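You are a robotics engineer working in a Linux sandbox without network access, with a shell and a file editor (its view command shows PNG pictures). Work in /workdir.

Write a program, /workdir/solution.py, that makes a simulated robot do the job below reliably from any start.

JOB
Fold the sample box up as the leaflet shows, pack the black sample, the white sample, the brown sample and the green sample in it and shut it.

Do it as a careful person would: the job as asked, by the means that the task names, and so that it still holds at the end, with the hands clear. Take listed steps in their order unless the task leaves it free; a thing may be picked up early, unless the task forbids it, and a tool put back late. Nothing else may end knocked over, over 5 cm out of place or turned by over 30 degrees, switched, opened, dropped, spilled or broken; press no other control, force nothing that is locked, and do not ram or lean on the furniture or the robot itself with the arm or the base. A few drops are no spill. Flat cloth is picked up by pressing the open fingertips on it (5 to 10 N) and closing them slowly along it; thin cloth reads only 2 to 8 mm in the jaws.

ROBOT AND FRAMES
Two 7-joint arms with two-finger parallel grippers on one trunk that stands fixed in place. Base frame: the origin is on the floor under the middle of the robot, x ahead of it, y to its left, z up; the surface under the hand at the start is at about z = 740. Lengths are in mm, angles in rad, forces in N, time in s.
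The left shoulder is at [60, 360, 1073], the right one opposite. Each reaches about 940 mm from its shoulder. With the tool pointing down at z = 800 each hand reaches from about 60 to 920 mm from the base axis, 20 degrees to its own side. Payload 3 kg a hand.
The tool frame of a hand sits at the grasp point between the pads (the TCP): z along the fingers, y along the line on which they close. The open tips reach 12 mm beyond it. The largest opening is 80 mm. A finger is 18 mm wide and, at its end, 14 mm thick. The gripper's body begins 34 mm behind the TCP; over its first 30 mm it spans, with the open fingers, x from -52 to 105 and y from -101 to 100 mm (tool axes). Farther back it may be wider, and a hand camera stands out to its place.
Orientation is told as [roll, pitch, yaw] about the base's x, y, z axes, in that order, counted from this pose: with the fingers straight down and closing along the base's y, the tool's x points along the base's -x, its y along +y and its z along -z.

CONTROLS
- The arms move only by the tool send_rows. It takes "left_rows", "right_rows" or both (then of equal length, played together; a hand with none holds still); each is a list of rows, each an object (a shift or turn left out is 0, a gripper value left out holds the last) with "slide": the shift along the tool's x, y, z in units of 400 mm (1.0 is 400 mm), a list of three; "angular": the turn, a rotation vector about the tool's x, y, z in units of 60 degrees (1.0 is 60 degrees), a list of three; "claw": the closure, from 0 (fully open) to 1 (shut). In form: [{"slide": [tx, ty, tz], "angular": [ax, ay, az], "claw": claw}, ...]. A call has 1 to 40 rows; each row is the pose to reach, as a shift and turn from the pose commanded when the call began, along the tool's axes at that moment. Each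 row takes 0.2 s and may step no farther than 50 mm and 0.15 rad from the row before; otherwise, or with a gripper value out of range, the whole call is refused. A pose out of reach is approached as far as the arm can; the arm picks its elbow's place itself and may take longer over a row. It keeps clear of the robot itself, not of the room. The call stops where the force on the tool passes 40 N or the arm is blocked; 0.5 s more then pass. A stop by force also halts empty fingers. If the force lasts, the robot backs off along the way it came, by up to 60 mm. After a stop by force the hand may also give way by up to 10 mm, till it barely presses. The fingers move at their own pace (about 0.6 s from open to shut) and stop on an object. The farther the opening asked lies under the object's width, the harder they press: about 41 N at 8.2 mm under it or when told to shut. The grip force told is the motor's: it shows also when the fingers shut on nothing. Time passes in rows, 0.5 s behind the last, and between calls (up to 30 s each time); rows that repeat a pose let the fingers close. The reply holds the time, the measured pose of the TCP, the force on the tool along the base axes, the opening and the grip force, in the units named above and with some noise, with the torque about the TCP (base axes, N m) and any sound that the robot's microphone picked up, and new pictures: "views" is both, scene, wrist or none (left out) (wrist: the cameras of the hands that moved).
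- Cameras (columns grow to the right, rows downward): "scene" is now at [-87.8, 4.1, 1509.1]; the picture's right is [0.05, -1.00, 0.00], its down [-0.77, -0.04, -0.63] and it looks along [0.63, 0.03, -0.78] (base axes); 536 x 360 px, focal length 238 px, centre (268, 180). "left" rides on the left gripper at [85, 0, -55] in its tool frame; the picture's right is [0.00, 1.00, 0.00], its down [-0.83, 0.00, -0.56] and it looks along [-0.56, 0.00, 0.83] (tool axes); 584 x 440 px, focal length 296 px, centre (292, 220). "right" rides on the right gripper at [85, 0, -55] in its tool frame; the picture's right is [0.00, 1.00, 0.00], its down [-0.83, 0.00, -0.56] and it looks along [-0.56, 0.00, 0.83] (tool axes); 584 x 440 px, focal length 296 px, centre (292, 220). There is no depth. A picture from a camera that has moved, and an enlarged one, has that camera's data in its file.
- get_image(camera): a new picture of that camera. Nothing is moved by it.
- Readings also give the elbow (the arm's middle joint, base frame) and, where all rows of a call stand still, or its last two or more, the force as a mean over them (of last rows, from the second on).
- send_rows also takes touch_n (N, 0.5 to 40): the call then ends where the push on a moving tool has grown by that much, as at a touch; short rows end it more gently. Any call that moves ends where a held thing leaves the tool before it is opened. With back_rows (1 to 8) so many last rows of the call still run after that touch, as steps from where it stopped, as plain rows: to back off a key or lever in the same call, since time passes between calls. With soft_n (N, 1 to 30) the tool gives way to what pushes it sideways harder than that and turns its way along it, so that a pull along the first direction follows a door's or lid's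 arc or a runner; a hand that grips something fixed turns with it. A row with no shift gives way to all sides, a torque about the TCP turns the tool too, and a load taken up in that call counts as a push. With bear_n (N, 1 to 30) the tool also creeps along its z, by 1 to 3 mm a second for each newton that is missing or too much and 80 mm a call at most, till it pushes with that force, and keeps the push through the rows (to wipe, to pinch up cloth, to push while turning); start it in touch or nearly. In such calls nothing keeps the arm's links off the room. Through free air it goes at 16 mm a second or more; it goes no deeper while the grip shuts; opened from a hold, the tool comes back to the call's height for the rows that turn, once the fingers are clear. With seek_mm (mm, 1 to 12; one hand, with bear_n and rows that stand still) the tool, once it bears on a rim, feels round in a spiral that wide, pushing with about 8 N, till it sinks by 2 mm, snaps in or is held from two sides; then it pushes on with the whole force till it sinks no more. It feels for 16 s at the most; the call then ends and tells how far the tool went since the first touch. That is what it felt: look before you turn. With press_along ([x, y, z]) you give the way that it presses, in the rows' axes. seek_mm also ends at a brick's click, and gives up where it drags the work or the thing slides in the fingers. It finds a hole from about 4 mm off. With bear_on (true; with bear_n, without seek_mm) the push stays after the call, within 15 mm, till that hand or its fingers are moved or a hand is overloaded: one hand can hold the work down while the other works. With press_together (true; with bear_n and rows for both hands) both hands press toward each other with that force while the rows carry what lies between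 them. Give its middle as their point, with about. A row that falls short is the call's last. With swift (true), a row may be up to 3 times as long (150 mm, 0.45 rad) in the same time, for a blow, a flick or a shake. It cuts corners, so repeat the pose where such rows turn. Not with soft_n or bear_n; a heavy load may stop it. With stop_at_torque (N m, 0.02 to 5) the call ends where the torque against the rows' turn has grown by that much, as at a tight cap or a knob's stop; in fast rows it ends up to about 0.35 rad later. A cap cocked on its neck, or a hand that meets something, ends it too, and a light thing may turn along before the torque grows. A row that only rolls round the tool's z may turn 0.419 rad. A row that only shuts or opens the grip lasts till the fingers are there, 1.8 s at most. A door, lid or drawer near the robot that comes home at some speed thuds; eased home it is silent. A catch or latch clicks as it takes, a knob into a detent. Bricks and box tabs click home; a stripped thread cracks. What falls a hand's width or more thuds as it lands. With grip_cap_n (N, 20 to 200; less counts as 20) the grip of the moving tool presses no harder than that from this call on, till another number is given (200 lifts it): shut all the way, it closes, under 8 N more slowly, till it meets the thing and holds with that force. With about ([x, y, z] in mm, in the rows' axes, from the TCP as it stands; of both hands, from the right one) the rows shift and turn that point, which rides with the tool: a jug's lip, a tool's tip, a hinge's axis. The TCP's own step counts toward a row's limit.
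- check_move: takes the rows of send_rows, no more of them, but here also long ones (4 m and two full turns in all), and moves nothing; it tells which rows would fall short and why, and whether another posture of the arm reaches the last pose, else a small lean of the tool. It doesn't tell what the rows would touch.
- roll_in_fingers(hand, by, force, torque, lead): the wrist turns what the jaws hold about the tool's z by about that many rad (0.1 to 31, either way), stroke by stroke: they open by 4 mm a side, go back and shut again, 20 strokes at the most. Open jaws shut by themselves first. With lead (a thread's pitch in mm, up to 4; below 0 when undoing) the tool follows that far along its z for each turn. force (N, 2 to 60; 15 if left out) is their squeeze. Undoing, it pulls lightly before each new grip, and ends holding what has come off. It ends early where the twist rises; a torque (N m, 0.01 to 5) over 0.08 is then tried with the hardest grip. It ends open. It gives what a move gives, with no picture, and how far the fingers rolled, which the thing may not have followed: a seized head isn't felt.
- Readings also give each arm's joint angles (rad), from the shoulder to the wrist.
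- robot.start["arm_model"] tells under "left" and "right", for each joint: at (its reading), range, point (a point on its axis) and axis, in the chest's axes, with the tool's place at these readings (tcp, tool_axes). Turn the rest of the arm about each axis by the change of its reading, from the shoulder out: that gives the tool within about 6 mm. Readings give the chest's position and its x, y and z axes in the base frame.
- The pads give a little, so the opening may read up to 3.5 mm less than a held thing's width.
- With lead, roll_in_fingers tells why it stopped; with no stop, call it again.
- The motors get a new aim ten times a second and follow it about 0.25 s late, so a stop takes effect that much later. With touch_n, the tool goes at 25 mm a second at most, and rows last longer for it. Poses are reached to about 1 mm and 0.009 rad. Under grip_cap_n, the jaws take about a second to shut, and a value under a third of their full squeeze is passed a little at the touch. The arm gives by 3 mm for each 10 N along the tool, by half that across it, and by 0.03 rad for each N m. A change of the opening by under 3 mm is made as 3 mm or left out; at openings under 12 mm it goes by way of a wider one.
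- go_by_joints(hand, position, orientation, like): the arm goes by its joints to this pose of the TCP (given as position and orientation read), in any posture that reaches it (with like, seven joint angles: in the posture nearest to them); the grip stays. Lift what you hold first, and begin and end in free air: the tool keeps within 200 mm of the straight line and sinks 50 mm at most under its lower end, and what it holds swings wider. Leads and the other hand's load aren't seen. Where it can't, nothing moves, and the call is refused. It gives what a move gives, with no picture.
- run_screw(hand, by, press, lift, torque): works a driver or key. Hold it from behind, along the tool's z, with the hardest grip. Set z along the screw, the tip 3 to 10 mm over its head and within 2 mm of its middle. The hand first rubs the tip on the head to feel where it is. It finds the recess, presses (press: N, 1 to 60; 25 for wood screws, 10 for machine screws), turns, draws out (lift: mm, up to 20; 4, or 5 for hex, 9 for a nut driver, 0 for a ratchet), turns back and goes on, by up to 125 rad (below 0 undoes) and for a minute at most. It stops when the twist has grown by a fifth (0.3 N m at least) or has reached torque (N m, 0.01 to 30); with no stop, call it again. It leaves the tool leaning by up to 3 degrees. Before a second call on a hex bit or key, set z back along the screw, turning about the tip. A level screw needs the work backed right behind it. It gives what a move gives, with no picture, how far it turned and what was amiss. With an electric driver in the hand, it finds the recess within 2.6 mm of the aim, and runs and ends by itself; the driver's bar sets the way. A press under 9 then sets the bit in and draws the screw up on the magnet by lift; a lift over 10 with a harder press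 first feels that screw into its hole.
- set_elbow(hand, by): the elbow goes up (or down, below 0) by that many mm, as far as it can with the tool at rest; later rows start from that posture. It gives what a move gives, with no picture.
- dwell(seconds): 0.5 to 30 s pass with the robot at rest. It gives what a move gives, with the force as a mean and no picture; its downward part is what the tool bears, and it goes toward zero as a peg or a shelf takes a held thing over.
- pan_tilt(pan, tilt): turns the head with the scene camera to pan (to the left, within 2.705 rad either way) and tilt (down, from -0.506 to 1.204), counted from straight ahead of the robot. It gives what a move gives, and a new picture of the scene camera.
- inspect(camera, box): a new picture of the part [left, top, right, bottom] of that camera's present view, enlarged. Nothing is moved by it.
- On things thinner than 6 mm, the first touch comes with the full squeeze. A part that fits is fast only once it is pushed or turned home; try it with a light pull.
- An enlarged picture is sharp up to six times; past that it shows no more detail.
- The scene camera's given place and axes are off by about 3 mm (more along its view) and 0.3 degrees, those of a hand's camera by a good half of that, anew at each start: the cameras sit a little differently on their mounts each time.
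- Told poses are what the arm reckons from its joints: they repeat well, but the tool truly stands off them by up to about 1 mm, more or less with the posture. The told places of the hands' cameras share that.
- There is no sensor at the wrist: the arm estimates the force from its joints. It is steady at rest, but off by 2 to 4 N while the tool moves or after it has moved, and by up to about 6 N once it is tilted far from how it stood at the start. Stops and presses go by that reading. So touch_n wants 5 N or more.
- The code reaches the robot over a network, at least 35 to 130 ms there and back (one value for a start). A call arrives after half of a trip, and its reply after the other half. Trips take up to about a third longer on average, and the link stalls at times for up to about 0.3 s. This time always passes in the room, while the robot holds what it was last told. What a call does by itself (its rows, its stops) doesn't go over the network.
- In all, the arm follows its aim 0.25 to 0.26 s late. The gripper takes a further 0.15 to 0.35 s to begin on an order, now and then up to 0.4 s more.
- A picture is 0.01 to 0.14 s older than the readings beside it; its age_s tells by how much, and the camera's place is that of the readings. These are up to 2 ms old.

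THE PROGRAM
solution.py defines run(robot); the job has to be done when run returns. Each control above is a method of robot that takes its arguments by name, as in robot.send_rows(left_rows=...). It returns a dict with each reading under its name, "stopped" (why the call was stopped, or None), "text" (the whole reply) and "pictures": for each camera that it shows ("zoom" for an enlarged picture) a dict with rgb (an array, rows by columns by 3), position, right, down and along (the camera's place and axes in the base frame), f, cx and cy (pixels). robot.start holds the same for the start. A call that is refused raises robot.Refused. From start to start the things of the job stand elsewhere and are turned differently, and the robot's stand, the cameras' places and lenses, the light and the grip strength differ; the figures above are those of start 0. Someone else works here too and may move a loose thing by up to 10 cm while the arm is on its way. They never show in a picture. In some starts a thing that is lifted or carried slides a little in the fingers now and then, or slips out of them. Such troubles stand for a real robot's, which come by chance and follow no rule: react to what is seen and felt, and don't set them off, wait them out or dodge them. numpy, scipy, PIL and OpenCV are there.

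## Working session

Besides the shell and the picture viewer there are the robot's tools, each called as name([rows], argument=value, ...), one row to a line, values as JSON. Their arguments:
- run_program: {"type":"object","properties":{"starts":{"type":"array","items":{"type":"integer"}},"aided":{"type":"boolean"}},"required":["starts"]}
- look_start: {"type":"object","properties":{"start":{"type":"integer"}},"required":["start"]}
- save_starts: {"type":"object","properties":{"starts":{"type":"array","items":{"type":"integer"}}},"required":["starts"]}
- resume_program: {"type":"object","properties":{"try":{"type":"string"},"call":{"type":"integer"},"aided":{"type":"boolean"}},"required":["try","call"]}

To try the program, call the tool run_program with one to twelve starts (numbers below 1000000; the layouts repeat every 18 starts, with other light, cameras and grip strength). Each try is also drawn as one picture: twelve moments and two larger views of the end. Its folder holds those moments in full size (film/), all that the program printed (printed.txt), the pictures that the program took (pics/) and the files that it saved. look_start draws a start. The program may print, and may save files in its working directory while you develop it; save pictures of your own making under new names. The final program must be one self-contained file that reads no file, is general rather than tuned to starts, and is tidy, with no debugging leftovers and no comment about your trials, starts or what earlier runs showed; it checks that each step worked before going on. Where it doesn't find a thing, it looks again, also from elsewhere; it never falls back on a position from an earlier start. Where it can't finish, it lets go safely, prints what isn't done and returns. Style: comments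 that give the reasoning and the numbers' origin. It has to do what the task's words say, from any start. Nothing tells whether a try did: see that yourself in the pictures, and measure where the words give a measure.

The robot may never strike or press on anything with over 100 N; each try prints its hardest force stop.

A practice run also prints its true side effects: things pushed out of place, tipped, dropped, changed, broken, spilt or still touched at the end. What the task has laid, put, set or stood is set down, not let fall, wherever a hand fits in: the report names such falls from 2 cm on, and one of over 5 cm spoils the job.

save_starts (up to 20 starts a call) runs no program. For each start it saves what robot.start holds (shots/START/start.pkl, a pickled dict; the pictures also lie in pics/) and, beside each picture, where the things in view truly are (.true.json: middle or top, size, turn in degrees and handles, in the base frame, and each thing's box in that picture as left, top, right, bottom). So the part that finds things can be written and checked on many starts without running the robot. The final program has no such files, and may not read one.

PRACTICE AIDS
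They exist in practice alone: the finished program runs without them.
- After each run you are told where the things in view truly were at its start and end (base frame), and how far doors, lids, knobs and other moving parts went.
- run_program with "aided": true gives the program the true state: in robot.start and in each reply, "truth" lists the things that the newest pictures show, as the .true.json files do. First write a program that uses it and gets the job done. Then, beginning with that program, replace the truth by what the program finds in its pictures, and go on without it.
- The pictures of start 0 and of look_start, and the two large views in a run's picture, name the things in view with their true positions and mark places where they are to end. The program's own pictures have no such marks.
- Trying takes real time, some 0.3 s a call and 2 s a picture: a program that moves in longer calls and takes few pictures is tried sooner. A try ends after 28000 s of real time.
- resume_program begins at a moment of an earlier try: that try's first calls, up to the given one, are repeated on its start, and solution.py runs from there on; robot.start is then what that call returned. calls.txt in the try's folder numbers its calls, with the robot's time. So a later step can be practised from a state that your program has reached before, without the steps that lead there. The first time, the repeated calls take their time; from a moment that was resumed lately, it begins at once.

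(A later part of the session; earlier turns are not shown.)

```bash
        return self.as_view(self.robot.inspect(camera="scene", box=part), "zoom", "scene")

    def overview(self):
        corners = grid((240, 1000), (-450, 750), [TABLE])
        return self.zoom(np.vstack([corners, (900, 300, TABLE + LEAFLET[2])]))

    def box_views(self, hands):
        marks = folded_marks(self.angles)[0][::10]
        near = marks[:, None] + grid((-30, 30), (-30, 30), (0, 30))
        return [self.zoom(self.box.to_base(near.reshape(-1, 3)))] + [self.from_hand(s) for s in hands]

    def look(self, hands=(), scan=(), loose=()):
        """Find the box near its last place, else all about.  The panels in `scan` are sought at
        every angle, those in `loose` near their last."""
        for reach in (0, 140, 400):
            if reach:
                self.box = search_box(self.overview(), self.box, self.angles,
                                      places_around(self.box.place, reach, 14, reach / 3, 6))
            views, angles = self.box_views(hands), dict(self.angles)
            box = fit_box(views, self.box, angles, reaches=(10, 6, 4))[0]
            for name in scan:
                angles[name] = scan_angle(views, box, angles, name, np.arange(0, 126, 3.0))
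            box, angles, share = fit_box(views, box, angles, [*scan, *loose], reaches=(5, 3, 2.5, 2.5))
            if share > 0.62:
                self.box, self.angles = box, angles
                return views
        raise Trouble("the box is not to be seen in the shape that it should have")

    def find_blank(self):
        view = self.overview()
        anywhere = grid(np.arange(260, 860, 16), np.arange(-400, 600, 16), np.arange(-180, 180, 6))
        self.box = search_box(view, Frame(520, 100, -90), self.angles, anywhere)
        self.look()
        self.around.edge = find_table_edge(view, self.box.origin[0] - 60)
        table = self.around.edge.to_base(grid(np.arange(30, 550, 10), span(500, 10), [0]))
        self.wood = np.nanmedian(view.read(view.logs, table), 0)

    def look_around(self, colours):
        """Find the leaflet, the board and those samples that are not yet packed."""
        view, around = self.overview(), self.around
        places = (places_around(around.leaflet.place, 130, 13, 20, 5) if around.leaflet else
                  grid(np.arange(450, 1100, 16), np.arange(-600, 900, 16), span(45, 5) - 90))
        leaflet, score = find_leaflet(view, places)
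        if score > 0.15:
            around.leaflet = leaflet
        maps = colour_maps(view, self.wood)
        if len(colours) > 2:
            places = (places_around(around.board.place, 130, 13, 32, 8) if around.board else
                      grid(np.arange(280, 920, 16), np.arange(-600, 600, 16), np.arange(-180, 180, 8)))
            board, score = find_board(view, maps, colours, places)
            if score > 0.55:
                around.board = board
        if not around.leaflet or not around.board:
            raise Trouble("the leaflet or the sample board is not to be seen")
        around.samples = {}
        for colour in colours:
            sample = self.sample_in(view, colour, Frame(*self.board_slot(colour), around.board.yaw), 20)
            sample = sample or self.sample_in(view, colour, Frame(600, 0, 0), 500)
            if sample:
                around.samples[colour] = sample

    def board_slot(self, colour):
        return self.around.board.to_base((0, (COLOURS.index(colour) - 1.5) * SAMPLE_PITCH, 0))[:2]

    def sample_in(self, view, colour, near, reach):
        """The sample within this reach, on the board, the card or the table; None if not seen."""
        likeness = colour_maps(view, self.wood)[colour]
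        places = places_around(near.place, reach, 10, 60, 60)
        middles = np.column_stack([places[:, :2], np.full(len(places), TABLE)])
        on_board = (np.abs(self.around.board.to_own(middles)[:, :2]) < BOARD[:2] / 2).all(1)
        on_card = (np.abs(self.box.to_own(middles)[:, :2] - (0, 98)) < (100, 180)).all(1)
        on_table = (self.around.edge.to_own(middles)[:, 0] > 10) & ~on_board & ~on_card
        found = [find_sample(view, likeness, height, places[there]) for height, there in
                 ((BOARD[2], on_board), (CARD, on_card), (0, on_table)) if there.any()]
        sample, score = max(found, key=lambda one: one[1], default=(None, 0))
        return sample if score > 0.45 else None

    def close_look_at(self, colour, near):
        view = self.zoom(near.to_base(grid((-110, 110), (-110, 110), [10])))
        return self.sample_in(view, colour, near, 30)


class Job:
    # Parked hands leave the table in view of the head, and the elbows stand out so that the
    # wrists can pass each other.  The posture is the same for both (mirrored) arms.
    PARK = {side: Pose(vec(400, -560 * side, TABLE + 190), pointing_down(60 * side), 0)
            for side in SIDES}
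    POSTURE = (-2.42, 0.65, 1.82, 2.65, -0.85, 0.89, -0.95)

    def __init__(self, robot):
        self.robot, self.arms = robot, Arms(robot)
        self.eyes = Eyes(robot, self.arms)
        self.finished = set()
        self.elbows = {}
        self.first_side = None

    # ----------------------------------------------------------------- moving about the box

    def go(self, side, poses, **options):
        return self.go_both({side: poses}, **options)

    def go_both(self, ways, **options):
        return self.arms.move({side: [self.eyes.box.pose(pose) for pose in way]
                               for side, way in ways.items()}, **options)

    def go_freely(self, side, poses, step=5, newtons=12, **options):
        if self.go(side, poses, step=step, touch_n=newtons, **options):
            raise Trouble(f"the {NAME[side]} hand met something on its way")

    def where(self, side):
        return self.eyes.box.to_own(self.arms.pose(side).point)

    def halfway(self, side, pose):
        """A stop between the parking place and a pose.  A hand on the leaflet's side of the
        table does its sideways travel and its turn in front of the leaflet."""
        park = self.PARK[side]
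        if side * (self.eyes.around.leaflet.origin[1] - pose.point[1]) < 0:
            return pose._replace(point=vec(min(pose.point[0], park.point[0] + 20), *pose.point[1:]))
        yaw = (hand_yaw(side, pose.axes) + hand_yaw(side, park.axes)) / 2
        return Pose((pose.point + park.point) / 2, pointing_down(yaw), pose.gap)

    def lift(self, side, height=HOVER):
        point, axes, _ = self.arms.aim[side]
        if point[2] < TABLE + height - 5:
            self.arms.move({side: [Pose(vec(*point[:2], TABLE + height), axes)]}, step=20)

    def park(self):
        self.arms.ease_off()
        out = [side for side in SIDES
               if np.linalg.norm(self.arms.aim[side].point - self.PARK[side].point) > 20]
        for side in out:
            self.lift(side)
        if out:
            self.arms.move({side: [self.halfway(side, self.arms.aim[side]), self.PARK[side]]
                            for side in out})
        # The elbows wander with every round trip.
        for side in out:
            if np.linalg.norm(self.arms.reading(side, "elbow") - self.elbows[side]) > 35:
                self.take_posture(side)

    def take_posture(self, side):
        self.arms.by_joints(side, self.PARK[side].point, 60 * side, self.POSTURE)
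        self.elbows[side] = self.arms.reading(side, "elbow")

    def come(self, poses):
        """Bring the hands from parking to above these poses, and see that the box is still there."""
        box = self.eyes.box
        hovers = {side: box.pose(raised(pose)) for side, pose in poses.items()}
        self.arms.move({side: [self.halfway(side, pose), pose] for side, pose in hovers.items()})
        self.eyes.look(hands=poses)
        if self.eyes.box.distance(box) > 10:
            raise Trouble("the box has been moved")

    def lower(self, side, pose):
        """Go over a pose and down to it, feeling the way from the walls' height on."""
        self.lift(side, 70)
        self.go(side, [raised(pose, 70), raised(pose, 62)], step=30)
        self.go_freely(side, [pose])

    def pin(self, side, pose):
        """Hold the card down, hard enough that it does not slide while a crease is bent."""
        self.lower(side, pose)
        self.go(side, [pose._replace(point=pose.point - 7 * UP)], step=1.2)
        self.arms.bear(side, 28)

    # ----------------------------------------------------------------- getting ready

    def get_ready(self):
        self.arms.move({side: [Pose(vec(440, -340 * side, TABLE + 280), pointing_down(60 * side), 0)]
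                        for side in SIDES})
        for side in SIDES:
            self.take_posture(side)
        for pan, tilt in ((0.15, 0.87), (0.3, 0.8), (-0.1, 0.95)):
            self.eyes.turn_head(pan, tilt)
            try:
                self.eyes.find_blank()
                self.eyes.look_around(COLOURS)
                break
            except Trouble as trouble:
                print("Looking again:", trouble)
        else:
            raise Trouble("the things of the job were not found")
        for _ in range(3):
            if self.calibrate():
                return
        raise Trouble("the cameras do not agree on where the box is")

    def calibrate(self):
        """Each hand looks at the flat blank twice, turned far in between.  The error of its
        camera's mount turns along while the blank does not, which tells the two apart; the head
        camera is then matched to the blank."""
        eyes = self.eyes
        box, views = eyes.box, []
        for side in SIDES:
            for yaw in (-10 * side, 130 * side):
                pose = self.viewpoint(side, yaw)
                self.arms.move({side: [self.halfway(side, pose), pose] if yaw * side < 0 else [pose]},
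                               hold=2)
                views.append(eyes.from_hand(side))
            self.park()
        views += eyes.look()
        if eyes.box.distance(box) > 3:
            eyes.look_around(COLOURS)
            return False
        eyes.box, _, share = fit_box(views, eyes.box, eyes.angles, cameras=list(eyes.errors),
                                     reaches=(12, 8, 5, 3, 2.5, 2.5))
        return share > 0.7

    def viewpoint(self, side, yaw):
        """Over the floor, as low as the leaflet lets the hand turn there."""
        middle = self.eyes.box.origin
        for height in (140, 200, 260, 310):
            turning = np.array([[(middle[0], middle[1], angle) for angle in range(0, 360, 20)]])[0]
            spheres = hand_spheres(Pose(height * UP, FINGERS_DOWN))
            if self.eyes.around.gap(spheres, turning).min() > 2 * AMPLE:
                break
        return Pose(middle + height * UP, pointing_down(yaw), 0)

    # ----------------------------------------------------------------- the order of work

    def steps_left(self):
        if not any(f"{NAME[side]} side" in self.finished for side in SIDES):
            # The flat blank offers no hold, so one side must go up where the blank lies.
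            here = self.eyes.box.place[None]
            choices = [(side, worker, v) for worker_is_own in (True, False) for side in SIDES
                       for worker in [side if worker_is_own else -side] for v in (-15, -45, 20)
                       if side * worker * sin(self.eyes.box.yaw) < -0.3]
            self.first_side = max(choices, key=lambda choice: min(
                AMPLE, self.eyes.around.room_for(self.side_step(*choice, swing=180), here)[0]))
        first = self.first_side[0]
        steps = [self.side_step(*self.first_side, swing=180), self.side_step(-first, -first, -15),
                 self.ears_step(-first), self.ears_step(first), self.front_step(), self.flap_step(),
                 self.wing_step(RIGHT), self.wing_step(LEFT),
                 *map(self.pack_step, COLOURS), self.shut_step()]
        return [step for step in steps if step.name not in self.finished]

    def unpacked(self):
        return [colour for colour in COLOURS if f"{colour} sample" not in self.finished]

    def do(self):
        self.get_ready()
        failures = {}
        while self.steps_left():
            name = self.steps_left()[0].name
            try:
                self.park()
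                self.eyes.look()
                self.eyes.look_around(self.unpacked())
                step = self.make_room()
                step.work()
                self.finished.add(step.name)
            except (Trouble, self.robot.Refused) as trouble:
                failures[name] = failures.get(name, 0) + 1
                print(f"Trouble with the {name}: {trouble}")
                if failures[name] > 4:
                    raise Trouble(f"the {name} failed five times")
                self.let_go()
        self.park()

    def let_go(self):
        """Free the hands of the card after a failed step."""
        self.arms.ease_off()
        for side in SIDES:
            if 1 < self.arms.opening(side) < 25:
                self.arms.move({side: [self.arms.aim[side]._replace(gap=30)]}, hold=2)

    # ----------------------------------------------------------------- sliding the box

    def make_room(self):
        """Slide the box until the next step has room, and return that step."""
        eyes = self.eyes
        for wanted in (ENOUGH, ENOUGH - 4, 0):
            steps = self.steps_left()
            if steps[0].name == f"{COLOURS[0]} sample":
                # A full box is too heavy to turn by one wall: it is packed where it can be shut.
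                steps = [steps[-1]] + steps
            room = eyes.around.room_for(steps[0], eyes.box.place[None])[0]
            if steps[0] is steps[-1] and len(steps) > 1:
                room = min(eyes.around.room_for(step, eyes.box.place[None])[0] for step in steps)
            if room >= (wanted if len(self.unpacked()) == len(COLOURS) else 0) or not self.slide(steps):
                break
            self.park()
            eyes.look(loose=self.standing_sides())
        if eyes.around.room_for(steps[0], eyes.box.place[None])[0] < -ENOUGH:
            raise Trouble("there is no room for the hands")
        return self.steps_left()[0]

    def standing_sides(self):
        return [f"{NAME[side]} side" for side in SIDES if self.eyes.angles[f"{NAME[side]} side"] > 60]

    def slide(self, steps):
        """Pinch a standing side and slide the box to a better place, if there is one."""
        eyes, pinches = self.eyes, []
        for hand_is_own in (True, False):
            for side in SIDES:
                if f"{NAME[side]} side" in self.standing_sides():
                    u = 101.3 + 30 * math.tan(math.radians(90 - eyes.angles[f"{NAME[side]} side"]))
                    pinches += [Step("pinch", None, swing=180, hands={
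                        side if hand_is_own else -side:
                            [Pose(vec(side * u, v, 32), tool_axes((0, -1, 0)), 30)]}) for v in (10, -35)]
        here = eyes.box.place[None]
        pinches = [pinch for pinch in pinches if eyes.around.room_for(pinch, here)[0] > 3]
        if not pinches:
            return False
        goals = eyes.around.better_places(eyes.box, eyes.angles, steps)
        for goal in goals[[i for i in (0, 3, 10, 30, 100, 300, 1000) if i < len(goals)]]:
            for pinch in pinches:
                way = None
                if eyes.around.room_for(pinch, goal[None])[0] > ENOUGH:
                    way = eyes.around.way_to(goal, eyes.box, eyes.angles, pinch)
                if way is not None:
                    (hand, (grip,)), = pinch.hands.items()
                    self.drag(hand, grip, way)
                    return True
        return False

    def drag(self, hand, grip, way):
        self.come({hand: grip})
        self.lower(hand, grip)
        self.go(hand, [grip._replace(gap=0)], hold=2, grip_cap_n=20)
        self.arms.move({hand: [Frame(*place).pose(grip._replace(gap=None)) for place in way]},
                       step=14, turn=0.07)
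        self.eyes.box = Frame(*way[-1])
        self.go(hand, [grip], hold=2, grip_cap_n=200)

    # ----------------------------------------------------------------- single creases

    def crease_step(self, name, worker, rim, pin, peak, seconds, aim, leeway, swing=30):
        """Card bent to `peak` and held for some seconds keeps about 0.62 of the bend beyond its
        first 10 degrees.  It is to rest at `aim`, and is bent again while it lacks over `leeway`."""
        def work():
            self.come({worker: rim.at(rim.length - 20, 8), -worker: pin})
            self.pin(-worker, pin)
            bend_to = peak
            for _ in range(3):
                if self.eyes.angles[name] < 12:
                    self.raise_rim(worker, rim)
                else:
                    self.lower(worker, rim.at(rim.length + 7, 4))
                self.bend(worker, rim, bend_to, seconds)
                self.eyes.angles[name] = aim
                self.eyes.look(hands=[worker], scan=[name])
                lack = aim - self.eyes.angles[name]
                if lack <= leeway:
                    return
                if lack < 30:
                    bend_to = min(bend_to + lack / 0.62, 172)
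            if lack > 2 * leeway:
                raise Trouble(f"it stands at {self.eyes.angles[name]:.0f} degrees")

        rests = [tuple(pin.point), tuple(rim.at(rim.length - 20, 0).point)]
        return Step(name, work, {worker: rim.extremes(), -worker: [pin]}, rests, swing)

    def side_step(self, side, worker, v, swing=30):
        rim = Rim((side * 101.3, v), (side, 0), 42, (0, -1, 0))
        return self.crease_step(f"{NAME[side]} side", worker, rim,
                                pin_pose(-side * 70, 20, (-side, 0, 0)), 146, 10, 85, 7, swing)

    def flap_step(self):
        # Past square, so that it clears the front wall when the lid comes down.
        rim = Rim((50, 277.3), (0, 1), 35.2, (1, 0, 0))
        return self.crease_step("flap", RIGHT, rim, pin_pose(-60, 170, (-1, 0, 0)), 168, 20, 102, 4)

    def wing_step(self, side):
        # Well short of square: only the wings' spring against the sides keeps the lid shut.
        rim = Rim((side * 97.3, 185), (side, 0), 35.2, (0, -1, 0))
        return self.crease_step(f"{NAME[side]} wing", side, rim,
                                pin_pose(-side * 73, 240, (-side, 0, 0)), 102, 4, 57, 9)

    def seat(self, side, rim, newtons):
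        """Feel the card's top, then press the fingertip against the cut edge from the side, a
        hair above the table.  Corrects the rim; returns the reach and height that were asked."""
        length = rim.length

        def felt():
            return rim.of(self.where(side))

        self.lower(side, rim.at(length - 20, 7))
        self.go(side, [rim.at(length - 20, 1)], step=1)
        rim.hinge[2] += felt()[1] - CARD
        height = 1.2
        self.go(side, [rim.at(length - 20, 7), rim.at(length + 10, 7), rim.at(length + 10, 3),
                       rim.at(length + 8, height)], step=12)
        for reach in (length + 5, length + 2):
            height += 0.7 * (0.9 - felt()[1])
            self.go(side, [rim.at(reach, height)])
        height += 0.7 * (0.9 - felt()[1])
        idle, reach = self.arms.force(side), length - 2.5
        for _ in range(5):
            self.go(side, [rim.at(reach, height)], step=3, hold=1)
            push = (self.arms.force(side) - idle) @ self.eyes.box.axes @ rim.out
            if push > newtons - 1.5:
                break
            reach -= min(2.5, (newtons - push) / 3)     # the arm gives 1 mm for 3 N
        if push < 3:
            raise Trouble("the card's edge was not felt")
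        shift = felt()[0] - length
        rim.hinge += shift * rim.out
        return reach - shift, height

    def raise_rim(self, side, rim):
        """No finger gets under flat card, but friction on the cut edge carries it up along its
        arc.  Let down from 42 degrees it stays some 10 mm up, and the fingertip goes below it."""
        reach, height = self.seat(side, rim, 8.5)
        length = rim.length

        def on_arc(angle, radius):
            return rim.at(*(radius * ray(angle) + (0, height - 0.7)))

        self.go(side, [on_arc(angle, reach) for angle in range(6, 43, 6)], step=5)
        self.go(side, [on_arc(32, reach + 1), on_arc(22, length + 0.5), on_arc(14, length + 3),
                       rim.at(length + 6, 8), rim.at(length + 6, 3)], step=8)
        rim.hinge += 0.5 * rim.out

    def bend(self, side, rim, peak, seconds):
        length = rim.length
        way = [rim.at((length - np.interp(angle, (16, 50), (2.5, 0))) * cos(angle),
                      max(3, length * sin(angle) - 7)) for angle in range(16, 73, 7)]
        way += [rim.on_back(angle) for angle in np.linspace(90, peak, 7)]
        self.go(side, way, step=5)
        # The crease's spring holds the hand a few mm short.
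        short = np.clip(way[-1].point - self.where(side), -4, 4)
        self.go(side, [way[-1]._replace(point=way[-1].point + short)])
        self.arms.wait(seconds)
        self.go(side, [rim.on_back(angle) for angle in np.linspace(peak, 60, 6)]
                + [rim.at(length, length - 9), rim.at(length, 50), rim.at(0, HOVER)], step=14)

    # ----------------------------------------------------------------- ears

    def ears_step(self, side):
        wall = f"{NAME[side]} side"
        ears = {1: f"{NAME[side]} back ear", -1: f"{NAME[side]} front ear"}
        pin = pin_pose(-side * 68, 10, (-side, 0, 0))
        outward = tool_axes((side, 0, 0))

        def look():
            self.lift(side)
            self.go(side, [Pose(vec(side * 110, 0, 130), outward)])
            self.eyes.look(hands=[side], scan=[wall, *ears.values()])

        def work():
            self.come({side: ear_start(side, 1), -side: pin})
            self.pin(-side, pin)
            peaks = dict.fromkeys(ears, 156)
            for _ in range(3):
                # An ear under 81 degrees would stop the wall that rises behind it.
                lacking = [end for end in ears if self.eyes.angles[ears[end]] < 82]
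                for end in lacking:
                    self.bend_ear(side, end, peaks[end])
                    self.eyes.angles[ears[end]] = 88
                    peaks[end] += 5
                if lacking:
                    look()
                if self.eyes.angles[wall] < 81:
                    self.right_up(side)
                    look()
                if min(self.eyes.angles[name] for name in (wall, *ears.values())) >= 81:
                    return
            if min(self.eyes.angles[name] for name in (wall, *ears.values())) < 75:
                raise Trouble("they do not stay in")

        poses = [ear_start(side, 1), ear_start(side, -1), Pose(vec(side * 135, -30, 45), outward)]
        return Step(f"{NAME[side]} ears", work, {side: poses, -side: [pin]})

    def bend_ear(self, side, end, peak):
        self.lower(side, ear_start(side, end))
        self.go_freely(side, [ear_pose(side, end, angle) for angle in np.linspace(0, peak, 12)], 15)
        self.arms.wait(8)
        self.go(side, [ear_pose(side, end, angle) for angle in np.linspace(peak, 60, 5)], step=15)

    def right_up(self, side):
        """Bending the ears drags their side outward; push it back a little past upright."""
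        def pose(u):
            return Pose(vec(side * u, -30, 45), tool_axes((side, 0, 0)), 0)

        self.lower(side, pose(135))
        self.go(side, [pose(120), pose(108.5), pose(108.5), pose(122)], step=5)

    # ----------------------------------------------------------------- the double front wall

    def front_step(self):
        rim = Rim((18, -81.5), (0, -1), 90.8, (1, 0, 0), 32)
        pin = pin_pose(-55, 40, (-sin(35), cos(35), 0))

        def work():
            self.come({RIGHT: rim.at(rim.length - 20, 8), LEFT: pin})
            self.pin(LEFT, pin)
            self.roll_front(rim)
            self.lock_front(rim, pin)

        poses = [rim.at(rim.length + 10, 1), wall_pose(rim, (2.5, 26), 35, -16, 32)]
        return Step("front wall", work, {RIGHT: poses, LEFT: [pin]}, [(18, -150, 0)])

    def roll_front(self, rim):
        """Roll the front wall up and the inner wall over and down, with the open hand.  The back
        of the inner finger lifts and pushes; then the pad of the outer one stands against the
        front wall while the inner one rakes the inner wall down."""
        gap = rim.gap

        def pushing(where, lean=0):
            return wall_pose(rim, where, lean, FINGER + gap / 2, gap)

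        def astride(where, lean, opening=gap):
            return wall_pose(rim, where, lean, -opening / 2, opening)

        def push(poses, hold=0):
            self.go_freely(RIGHT, poses, newtons=16, hold=hold)

        reach, height = self.seat(RIGHT, rim, 7)
        rise = vec(0, height - 0.7)
        push([pushing(reach * ray(angle) + rise) for angle in range(3, 37, 3)])
        self.go(RIGHT, [pushing(87.6 * ray(angle) + rise) for angle in (28, 20, 14)]
                + [pushing((98, 15)), pushing((98, 8))], step=8)
        # Pushed from below its raised edge, the strip buckles at the wall's top first.
        push([pushing((93, 8))] + [pushing(wall_end(wall, rest, 41) - (1.5, 5)) for wall, rest in (
            (8, 5), (13, 14), (17, 25), (18, 36), (18, 48), (18, 60), (18, 72))]
             + [pushing(wall_end(wall, 72, 36), wall - 18) for wall in (26, 34, 42, 50)]
             + [pushing(wall_end(wall, 72, 35), 35) for wall in (58, 66, 73)])
        push([astride(where, 35) for where in ((8, 40), (5, 39), (2.5, 38), (2.5, 32), (2.5, 26))])
        push([astride((2.2, 20), 30, 28)], 2)
        push([astride((2.2, 19), 20, 31)], 1)
        push([astride((2.2, 19.5), 10, 34), astride((2.2, 21.5), 0, 37)], 1)
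        for opening, z in ((33, 16.8), (29, 13.5), (25, 12.2)):
            push([astride((2.2, z), 0, opening)], 2)

    def lock_front(self, rim, pin):
        """Squeeze the two walls together till the tabs click into the floor.  The tabs drag on
        the floor, so the hand rocks to walk them along, and the other hand only keeps the floor
        from lifting."""
        floor = self.where(LEFT)[2]
        self.arms.ease_off()
        self.go(LEFT, [pin._replace(point=vec(*pin.point[:2], floor + 1.2))], step=4)
        clicks = self.arms.clicks

        def rock(lean):
            opening = self.arms.opening(RIGHT)
            opening = max(opening - 2, 10) if opening > 12 else opening
            self.go(RIGHT, [wall_pose(rim, (2, 12), lean, -opening / 2, 0)], turn=0.04, grip_cap_n=200)

        for _ in range(8):
            for lean in (4, 8, 4, 0):
                rock(lean)
            if self.arms.opening(RIGHT) < 12:
                for lean in (-4, -8, -4, 0):
                    rock(lean)
            if self.arms.clicks - clicks >= 2:
                break
        opening = self.arms.opening(RIGHT)
        self.go(RIGHT, [wall_pose(rim, (2, 12), 0, -opening / 2, 30)], hold=3)
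        self.lift(RIGHT, 110)
        if self.arms.clicks == clicks:
            raise Trouble("the tabs did not click")
        self.eyes.angles.update({"front wall": 90, "wall top": 80, "inner wall": 99,
                                 "left front ear": 90, "right front ear": 90})
        self.eyes.look(hands=[RIGHT], loose=["left side", "right side", "front wall"])

    # ----------------------------------------------------------------- packing

    def pack_step(self, colour):
        return Step(f"{colour} sample", lambda: self.pack(colour), {RIGHT: [slot_pose(colour, 17)]})

    def pack(self, colour):
        arms, eyes = self.arms, self.eyes
        sample = eyes.around.samples.get(colour)
        for arrived in (False, True, True, True):
            if not sample:
                raise Trouble("it is not to be seen")
            axes = pointing_down(wrap(sample.yaw, 90, 180))
            grip = Pose(sample.origin + GRIP_HEIGHT * UP, axes, 62)
            # High enough for the head to see the sample under the hand.
            arms.move({RIGHT: [raised(grip, TABLE + 150)]})
            seen, sample = sample, eyes.close_look_at(colour, sample)
            if sample and np.linalg.norm(sample.origin - seen.origin) < 8:
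                break
        grip = Pose(sample.origin + GRIP_HEIGHT * UP, pointing_down(wrap(sample.yaw, 90, 180)), 62)
        arms.move({RIGHT: [raised(grip, TABLE + 62)]}, step=30)
        if arms.move({RIGHT: [grip]}, step=5, touch_n=10):
            raise Trouble("the fingers met something beside it")
        arms.move({RIGHT: [grip._replace(gap=0)]}, hold=2, grip_cap_n=200)
        if abs(arms.opening(RIGHT) - SAMPLE[1]) > 5:
            arms.move({RIGHT: [grip._replace(gap=70)]}, hold=2)
            raise Trouble("the fingers did not close on its sides")
        # It travels just over the walls.  In the back row it goes down clear of the front row.
        over_walls, ahead = 44 + GRIP_HEIGHT + 12, 4 * (SLOTS[colour][1] > 0)
        arms.move({RIGHT: [raised(grip._replace(gap=None), TABLE + over_walls)]}, step=15, holding=True)
        self.go(RIGHT, [slot_pose(colour, over_walls, ahead)], step=30, holding=True)
        self.go(RIGHT, [slot_pose(colour, 26, ahead), slot_pose(colour, 22), slot_pose(colour, 15)],
                step=4, touch_n=6, holding=True)
        if self.where(RIGHT)[2] > CARD + GRIP_HEIGHT + 9:
            self.put_back(grip, over_walls)
            raise Trouble("it did not go down to the floor")
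        arms.move({RIGHT: [arms.aim[RIGHT]._replace(gap=50)]}, hold=2)
        self.lift(RIGHT)

    def put_back(self, grip, height):
        self.lift(RIGHT, height + 5)
        held = grip._replace(gap=None)
        self.arms.move({RIGHT: [raised(held, TABLE + height + 5)]}, step=30, holding=True)
        self.arms.move({RIGHT: [held]}, step=4, touch_n=6, holding=True)
        self.arms.move({RIGHT: [self.arms.aim[RIGHT]._replace(gap=62)]}, hold=2)

    # ----------------------------------------------------------------- shutting

    def shut_step(self):
        hands = {side: [wing_pose(side, *state) for state in
                        ((0, 0, 128), (20, 4, 94), (45, 9, 94), (87, 30, 94), (87, 60, 125))]
                 for side in SIDES}
        hands[LEFT].append(lid_top_pose(90))
        return Step("lid", self.shut, hands)

    def carry(self, states, **options):
        return self.go_both({side: [wing_pose(side, *state) for state in states] for side in SIDES},
                            **options)

    def shut(self):
        """Both hands squeeze the wings in and carry the lid over by them, so that the wings go
        down inside the sides.  The back wall rises first; the lid's own crease follows by a fifth."""
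        angles = self.eyes.angles
        wide = 107 + 35 * cos(min(angles["left wing"], angles["right wing"]))
        self.come({side: wing_pose(side, 0, 0, wide) for side in SIDES})
        self.go_both({side: [raised(wing_pose(side, 0, 0, wide), 62)] for side in SIDES}, step=30)
        if self.carry([(0, 0, wide)], step=5, touch_n=12):
            raise Trouble("a hand met something beside the wings")
        self.carry([(0, 0, 94)], step=4)
        self.carry([(wall, wall / 5, 94) for wall in np.linspace(4, 85, 19)]
                   + [(87, lid, 94) for lid in np.linspace(20, 48, 6)], step=10)
        if self.carry([(87, lid, 94) for lid in np.linspace(53, 78, 6)], step=8, touch_n=10):
            raise Trouble("a wing did not go in")
        self.carry([(87, 78, 96), (87, 76, 110), (87, 60, 125)], step=6)
        self.press_lid()

    def press_lid(self):
        self.go_both({side: [wing_pose(side, 87, 60, 125)._replace(point=vec(side * reach, 0, 170))]
                      for side, reach in ((LEFT, 140), (RIGHT, 220))})
        self.go(LEFT, [lid_top_pose(50)])
        self.go(LEFT, [lid_top_pose(60), lid_top_pose(72)], step=5)
        self.go(LEFT, [lid_top_pose(81), lid_top_pose(90), lid_top_pose(92)], step=5, touch_n=10)
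        if self.where(LEFT)[2] > lid_top_pose(87).point[2]:
            # The flap stands on the front wall: ease off and push it in.
            self.go(LEFT, [lid_top_pose(72)], step=5)
            self.go(RIGHT, [flap_push_pose(-130, 100), flap_push_pose(-100, 64)])
            self.go(RIGHT, [flap_push_pose(-69, 64)], step=5, touch_n=8)
            self.go(LEFT, [lid_top_pose(81)], step=5, touch_n=10)
            self.go(RIGHT, [flap_push_pose(-100, 80), flap_push_pose(-130, 110)])
            self.go(LEFT, [lid_top_pose(90), lid_top_pose(92)], step=5, touch_n=12)
            if self.where(LEFT)[2] > lid_top_pose(87).point[2]:
                raise Trouble("it does not go down")
        self.arms.wait(10)      # the creases lose some of their spring
        self.lift(LEFT, 130)


def run(robot):
    job = Job(robot)
    try:
        job.do()
    except (Trouble, robot.Refused) as trouble:
        left = [step.name for step in job.steps_left()] if job.first_side else ["everything"]
        print(f"Stopped: {trouble}.  Not done: {', '.join(left)}.")
        try:
            job.let_go()
            job.park()
        except (Trouble, robot.Refused) as further:
            print("The hands could not be parked:", further)
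E
python3 -c "exec(open('off.py').read())"; cd ../dev; python3 - <<'E'
from post import *
print(posture('left',V(400,560,930),Rz(-60)@R0,35,[-2.26, 0.85, 1.78, 2.64, -1.02, 1.04, -0.74]).round(2).tolist())
E
```

```text
[-2.46, 0.63, 1.85, 2.67, -0.83, 0.87, -0.98]
```

```bash
cd /workdir/fin; wc -l *.py; cat f1_core.py f2_model.py
```

```text
   33 collect.py
  230 f1_core.py
  124 f2_model.py
  321 f3_vision.py
  103 f4_plan.py
  105 f5_poses.py
  691 f6_job.py
   28 off.py
   30 t1.py
   26 t2.py
   11 t3.py
 1702 total
"""Fold the sample box, pack the four stone samples in it and shut it.

The box is a die-cut blank of 3 mm card that lies flat, inside up.  One hand pins it with shut
fingertips while the other bends a panel; card springs back, so each crease is bent well past
the angle at which it is to stay.  Every step starts from a fresh look, is checked by camera,
touch or ear, and is tried again if it failed.  Where the leaflet or the sample board leaves a
hand no room, the blank is first slid to a better place by one of its side walls.

Lengths are in mm and angles in degrees.  The box's own frame has its origin on the table under
the middle of the floor, u to the right, v toward the lid and z up.
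"""
import math
import re
from collections import namedtuple

import cv2
import numpy as np
from scipy.spatial.transform import Rotation

TABLE = 740.0
LEFT, RIGHT = -1, 1
SIDES = (LEFT, RIGHT)
NAME = {LEFT: "left", RIGHT: "right"}


class Trouble(Exception):
    """A step did not go as it should."""


# --------------------------------------------------------------------------- geometry

def vec(*values):
    return np.array(values, float)


def sin(degrees):
    return np.sin(np.radians(degrees))


def cos(degrees):
    return np.cos(np.radians(degrees))


def ray(degrees):
    return vec(cos(degrees), sin(degrees))


def wrap(degrees, middle=0.0, period=360.0):
    return (degrees - middle + period / 2) % period + middle - period / 2


def turned(axis, degrees):
    return Rotation.from_rotvec(np.radians(degrees) * np.asarray(axis, float)).as_matrix()


UP = vec(0, 0, 1)
FINGERS_DOWN = np.diag([-1.0, 1.0, -1.0])

# A hand's pose: TCP, tool axes as columns, and the opening of the jaws (None leaves it).
Pose = namedtuple("Pose", "point axes gap", defaults=(None,))


def tool_axes(camera_side, fingers=(0, 0, -1)):
    """Tool axes from the way the fingers point and the side on which the hand's camera is."""
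    z = vec(*fingers) / np.linalg.norm(fingers)
    x = vec(*camera_side) - z * np.dot(camera_side, z)
    x /= np.linalg.norm(x)
    return np.column_stack([x, np.cross(z, x), z])


class Frame:
    """The place and turn of something that lies on the table, or `height` above it."""

    def __init__(self, x, y, yaw, height=0.0):
        self.place = vec(x, y, yaw)
        self.origin = vec(x, y, TABLE + height)
        self.yaw = float(yaw)
        self.axes = turned(UP, yaw)

    def to_base(self, points):
        return self.origin + np.asarray(points, float) @ self.axes.T

    def to_own(self, points):
        return (np.asarray(points, float) - self.origin) @ self.axes

    def pose(self, own):
        return Pose(self.to_base(own.point), self.axes @ own.axes, own.gap)

    def distance(self, other, radius=150):
        """About how far a point at this radius moves between the two frames."""
        turn = np.radians(wrap(self.yaw - other.yaw))
        return np.linalg.norm(self.origin - other.origin) + radius * abs(turn)


def placed(points, places):
    """Own points of a thing (n, 3) in the base frame for each of its places (m, 3): (m, n, 3)."""
    x, y, yaw = (np.asarray(places, np.float32)[:, i, None] for i in range(3))
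    u, v, z = np.asarray(points, np.float32).T[:3]
    c, s = cos(yaw), sin(yaw)
    return np.stack([x + c * u - s * v, y + s * u + c * v, 0 * x + z + TABLE], -1)


def grid(*ranges):
    return np.stack(np.meshgrid(*ranges, indexing="ij"), -1).reshape(-1, len(ranges))


def span(half, step):
    return np.arange(-(half // step), half // step + 1) * step


# --------------------------------------------------------------------------- the arms

def hand_yaw(side, axes):
    """The hand's yaw, counted within the wrist's range (about 70 +- 160 toward its own side)."""
    return wrap(np.degrees(math.atan2(-axes[1, 0], -axes[0, 0])), 70 * side)


def pointing_down(yaw):
    return turned(UP, yaw) @ FINGERS_DOWN


class Arms:
    """Turns lists of poses in the base frame into rows, and keeps the robot's last reply."""

    def __init__(self, robot):
        self.robot = robot
        self.reply = robot.start
        self.aim = {side: self.pose(side) for side in SIDES}
        self.pressing = set()
        self.clicks = 0

    def reading(self, side, what):
        return np.array(self.reply[f"{NAME[side]}_{what}"], float)

    def pose(self, side):
        turn = Rotation.from_euler("xyz", self.reading(side, "orientation"))
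        return Pose(self.reading(side, "position"), turn.as_matrix() @ FINGERS_DOWN)

    def force(self, side):
        return self.reading(side, "ft_force")

    def opening(self, side):
        return float(self.reading(side, "gripper_width"))

    def note(self, reply, reset=()):
        self.reply = reply
        for line in reply["text"].splitlines():
            if line.startswith("heard"):
                self.clicks += line.count("click")
        for side in reset:
            self.aim[side] = self.pose(side)

    def wait(self, seconds):
        self.note(self.robot.dwell(seconds=seconds))

    def cut_up(self, ways, step, turn):
        """Cut the hands' ways (of equal length) into poses that are one row apart."""
        poses = {side: [] for side in ways}
        now = {side: self.aim[side] for side in ways}
        for goals in zip(*ways.values()):
            goals = dict(zip(ways, goals))
            shifts = {side: goals[side].point - now[side].point for side in ways}
            turns = {side: Rotation.from_matrix(now[side].axes.T @ goals[side].axes).as_rotvec()
                     for side in ways}
            count = max(1, *(math.ceil(max(np.linalg.norm(shifts[side]) / step,
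                                           np.linalg.norm(turns[side]) / turn) - 1e-6)
                             for side in ways))
            for side in ways:
                for share in np.arange(1, count + 1) / count:
                    part = Rotation.from_rotvec(turns[side] * share).as_matrix()
                    poses[side].append(Pose(now[side].point + shifts[side] * share,
                                            now[side].axes @ part, goals[side].gap))
            now = goals
        return poses

    def row(self, side, pose):
        start = self.aim[side]
        turn = Rotation.from_matrix(start.axes.T @ pose.axes).as_rotvec(degrees=True)
        row = {"slide": ((pose.point - start.point) @ start.axes / 400).tolist(),
               "angular": (turn / 60).tolist()}
        if pose.gap is not None:
            row["claw"] = float(np.clip(1 - pose.gap / 80, 0, 1))
        return row

    def move(self, ways, step=45, turn=0.145, hold=0, holding=False, **options):
        """Follow the ways {hand: poses}, at most `step` mm and `turn` rad a row, and rest `hold`
        rows at the end.  Tells whether a touch (option touch_n) ended the move early."""
        poses = {side: way + way[-1:] * hold
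                 for side, way in self.cut_up(ways, step, turn).items()}
        done, total, restarts = 0, len(next(iter(poses.values()))), 0
        while done < total:
            part = {side: way[done:done + 40] for side, way in poses.items()}
            rows = {f"{NAME[side]}_rows": [self.row(side, pose) for pose in way]
                    for side, way in part.items()}
            reply = self.robot.send_rows(**rows, **options)
            why = reply["stopped"] or ""
            short = "out of reach" in reply["text"]
            self.aim.update({side: way[-1] for side, way in part.items()})
            self.note(reply, SIDES if why else ways if short or "bear_n" in options else ())
            if "left the tool" in why and not holding and restarts < 8:
                # Card that slides between open fingers counts as held and lost: just go on.
                restarts += 1
                done += int(re.search(r"row (\d+)", why).group(1)) - 1
            elif "as much as was asked" in why:
                return True
            elif why:
                raise Trouble(why)
            elif short and any(np.linalg.norm(self.aim[side].point - way[-1].point) > 4
                               for side, way in part.items()):
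                raise Trouble("a hand cannot reach its place")
            else:
                done += 40
        return False

    def bear(self, side, newtons):
        self.move({side: [self.aim[side]]}, hold=6, bear_n=newtons, bear_on=True)
        self.pressing.add(side)

    def ease_off(self):
        """Lift the hands that press.  The push may have crept, so the pose is read anew."""
        for side in self.pressing:
            point, axes, _ = self.aim[side]
            self.move({side: [Pose(point + 22 * UP, axes)]}, step=6)
            self.aim[side] = self.pose(side)
        self.pressing.clear()

    def by_joints(self, side, point, yaw, like):
        self.note(self.robot.go_by_joints(hand=NAME[side], position=list(map(float, point)),
                                          orientation=[0, 0, math.radians(yaw)],
                                          like=list(map(float, like))), [side])


# --------------------------------------------------------------------------- the things

# The blank as it lies flat, measured on rectified pictures.  Each panel turns about a hinge in
# the middle of the card's thickness; `out` leads from the hinge into the panel.
CARD = 3.0
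Panel = namedtuple("Panel", "parent hinge out outline")


def both_halves(half):
    return half + [(-u, v) for u, v in reversed(half)]


PANELS = {
    "floor": Panel(None, (0, 0), (0, 1), both_halves([(101.3, -81.5), (101.3, 81.5)])),
    "front wall": Panel("floor", (0, -81.5), (0, -1),
                        both_halves([(103.5, -81.5), (103.5, -124.5)])),
    "wall top": Panel("front wall", (0, -124.5), (0, -1),
                      both_halves([(99, -124.5), (99, -131.5)])),
    "inner wall": Panel("wall top", (0, -131.5), (0, -1), both_halves(
        [(99, -131.5), (96.5, -172.3), (75, -172.3), (73, -175.5), (40, -175.5), (38, -172.3)])),
    "back wall": Panel("floor", (0, 81.5), (0, 1), both_halves([(102, 81.5), (102, 124)])),
    "lid": Panel("back wall", (0, 124), (0, 1), both_halves([(97.3, 124), (97.3, 277.3)])),
    "flap": Panel("lid", (0, 277.3), (0, 1), both_halves([(91.5, 277.3), (81, 312.5)])),
}
PANELS.update({
    f"{NAME[s]} {name}": Panel(parent.format(NAME[s]), (s * hinge[0], hinge[1]),
                               (s * out[0], out[1]), [(s * u, v) for u, v in outline])
    for s in SIDES for name, parent, hinge, out, outline in (
        ("side", "floor", (101.3, 0), (1, 0), [(101.3, -78), (143.5, -78), (143.5, 78), (101.3, 78)]),
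        ("front ear", "{} side", (0, -78), (0, -1),
         [(105.5, -78), (143, -78), (143, -115), (133, -134), (105.5, -134)]),
        ("back ear", "{} side", (0, 78), (0, 1),
         [(105.5, 78), (143, 78), (143, 110), (133, 129), (105.5, 129)]),
        ("wing", "lid", (97.3, 0), (1, 0),
         [(97.3, 130), (111, 137), (119, 146), (132.5, 168.5), (132.5, 256), (97.3, 270)]))})

# The leaflet is an A3 page that leans back over a flat foot; the samples lie in a row on a board.
LEAFLET = vec(420, 193, 265)
LEAFLET_LEAN = 27.0
BOARD = vec(100, 310, 12)
SAMPLE = vec(70, 45, 20)
SAMPLE_PITCH = 78.0
COLOURS = ("black", "white", "brown", "green")


def hinge_motions(angles):
    """For each panel the turn and shift that take it from the flat blank to its folded place."""
    motions = {None: (np.eye(3), np.zeros(3))}
    for name, panel in PANELS.items():
        axes, shift = motions[panel.parent]
        if angles.get(name):
            pivot = vec(*panel.hinge, CARD / 2)
            turn = turned((panel.out[1], -panel.out[0], 0), angles[name])
            axes, shift = axes @ turn, shift + axes @ (pivot - turn @ pivot)
        motions[name] = axes, shift
    return motions


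def panel_borders():
    """Each straight border of a panel: its name, two ends, outward normal, and if it is a cut."""
    outlines = {name: np.array(panel.outline, np.float32) for name, panel in PANELS.items()}
    for name, outline in outlines.items():
        sense = np.sign(cv2.contourArea(outline, oriented=True))
        for a, b in zip(outline.astype(float), np.roll(outline, -1, 0).astype(float)):
            out = sense * vec(b[1] - a[1], a[0] - b[0]) / np.linalg.norm(b - a)
            beside = tuple((a + b) / 2 + 0.5 * out)
            cut = all(cv2.pointPolygonTest(other, beside, False) < 0 for other in outlines.values())
            yield name, a, b, out, cut


BORDERS = list(panel_borders())


def border_marks():
    """Points 5 mm apart on the borders of both faces, the borders' directions, and the panels."""
    marks = [((*(a + (b - a) * (i + 0.5) / count), z), (-out[1], out[0], 0), name)
             for name, a, b, out, cut in BORDERS
             for count in [int(np.linalg.norm(b - a) / 5)] for i in range(count)
             for z in ((0, CARD) if cut else (0,))]
    return tuple(np.array(column) for column in zip(*marks))


MARKS, MARK_WAYS, MARK_PANELS = border_marks()
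MARKS_OF = {name: MARK_PANELS == name for name in PANELS}


def folded_marks(angles):
    """The marks and their directions in the box's frame, with the panels at these angles."""
    points, ways = np.empty_like(MARKS), np.empty_like(MARKS)
    motions = hinge_motions(angles)
    for name, own in MARKS_OF.items():
        axes, shift = motions[name]
        points[own], ways[own] = MARKS[own] @ axes.T + shift, MARK_WAYS[own] @ axes.T
    return points, ways


def hand_spheres(pose):
    """Spheres (x, y, z, radius) that cover a hand, from the robot's description and pictures."""
    jaw = (pose.gap or 0) / 2
    spheres = [(0, s * (jaw + 5), 3, 10) for s in SIDES] + [(0, s * (jaw + 13), -20, 15) for s in SIDES]
    spheres += [(0, y, z, 28) for y in (-74, -37, 0, 37, 74) for z in (-60, -92)]
    spheres += [(-35, 0, -53, 19), (55, 0, -80, 18), (86, 0, -58, 23), (0, -70, -128, 26),
                (0, 70, -128, 26), (0, 0, -140, 48), (0, 0, -200, 50)]
    spheres = np.array(spheres, float)
    spheres[:, :3] = pose.point + spheres[:, :3] @ pose.axes.T
    return spheres


def shoulder(side):
    return vec(60, -360 * side, 1073)


def limb_spheres(arms):
    """Spheres that cover both arms and hands as they stand now, generously."""
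    spheres = []
    for side in SIDES:
        pose = arms.pose(side)._replace(gap=arms.opening(side))
        joints = (shoulder(side), arms.reading(side, "elbow"), pose.point - 250 * pose.axes[:, 2])
        spheres += [(*(a + t * (b - a)), 105) for a, b in zip(joints, joints[1:])
                    for t in np.linspace(0, 1, 7)]
        spheres += list(hand_spheres(pose) + (0, 0, 0, 3))
    return np.array(spheres)
```

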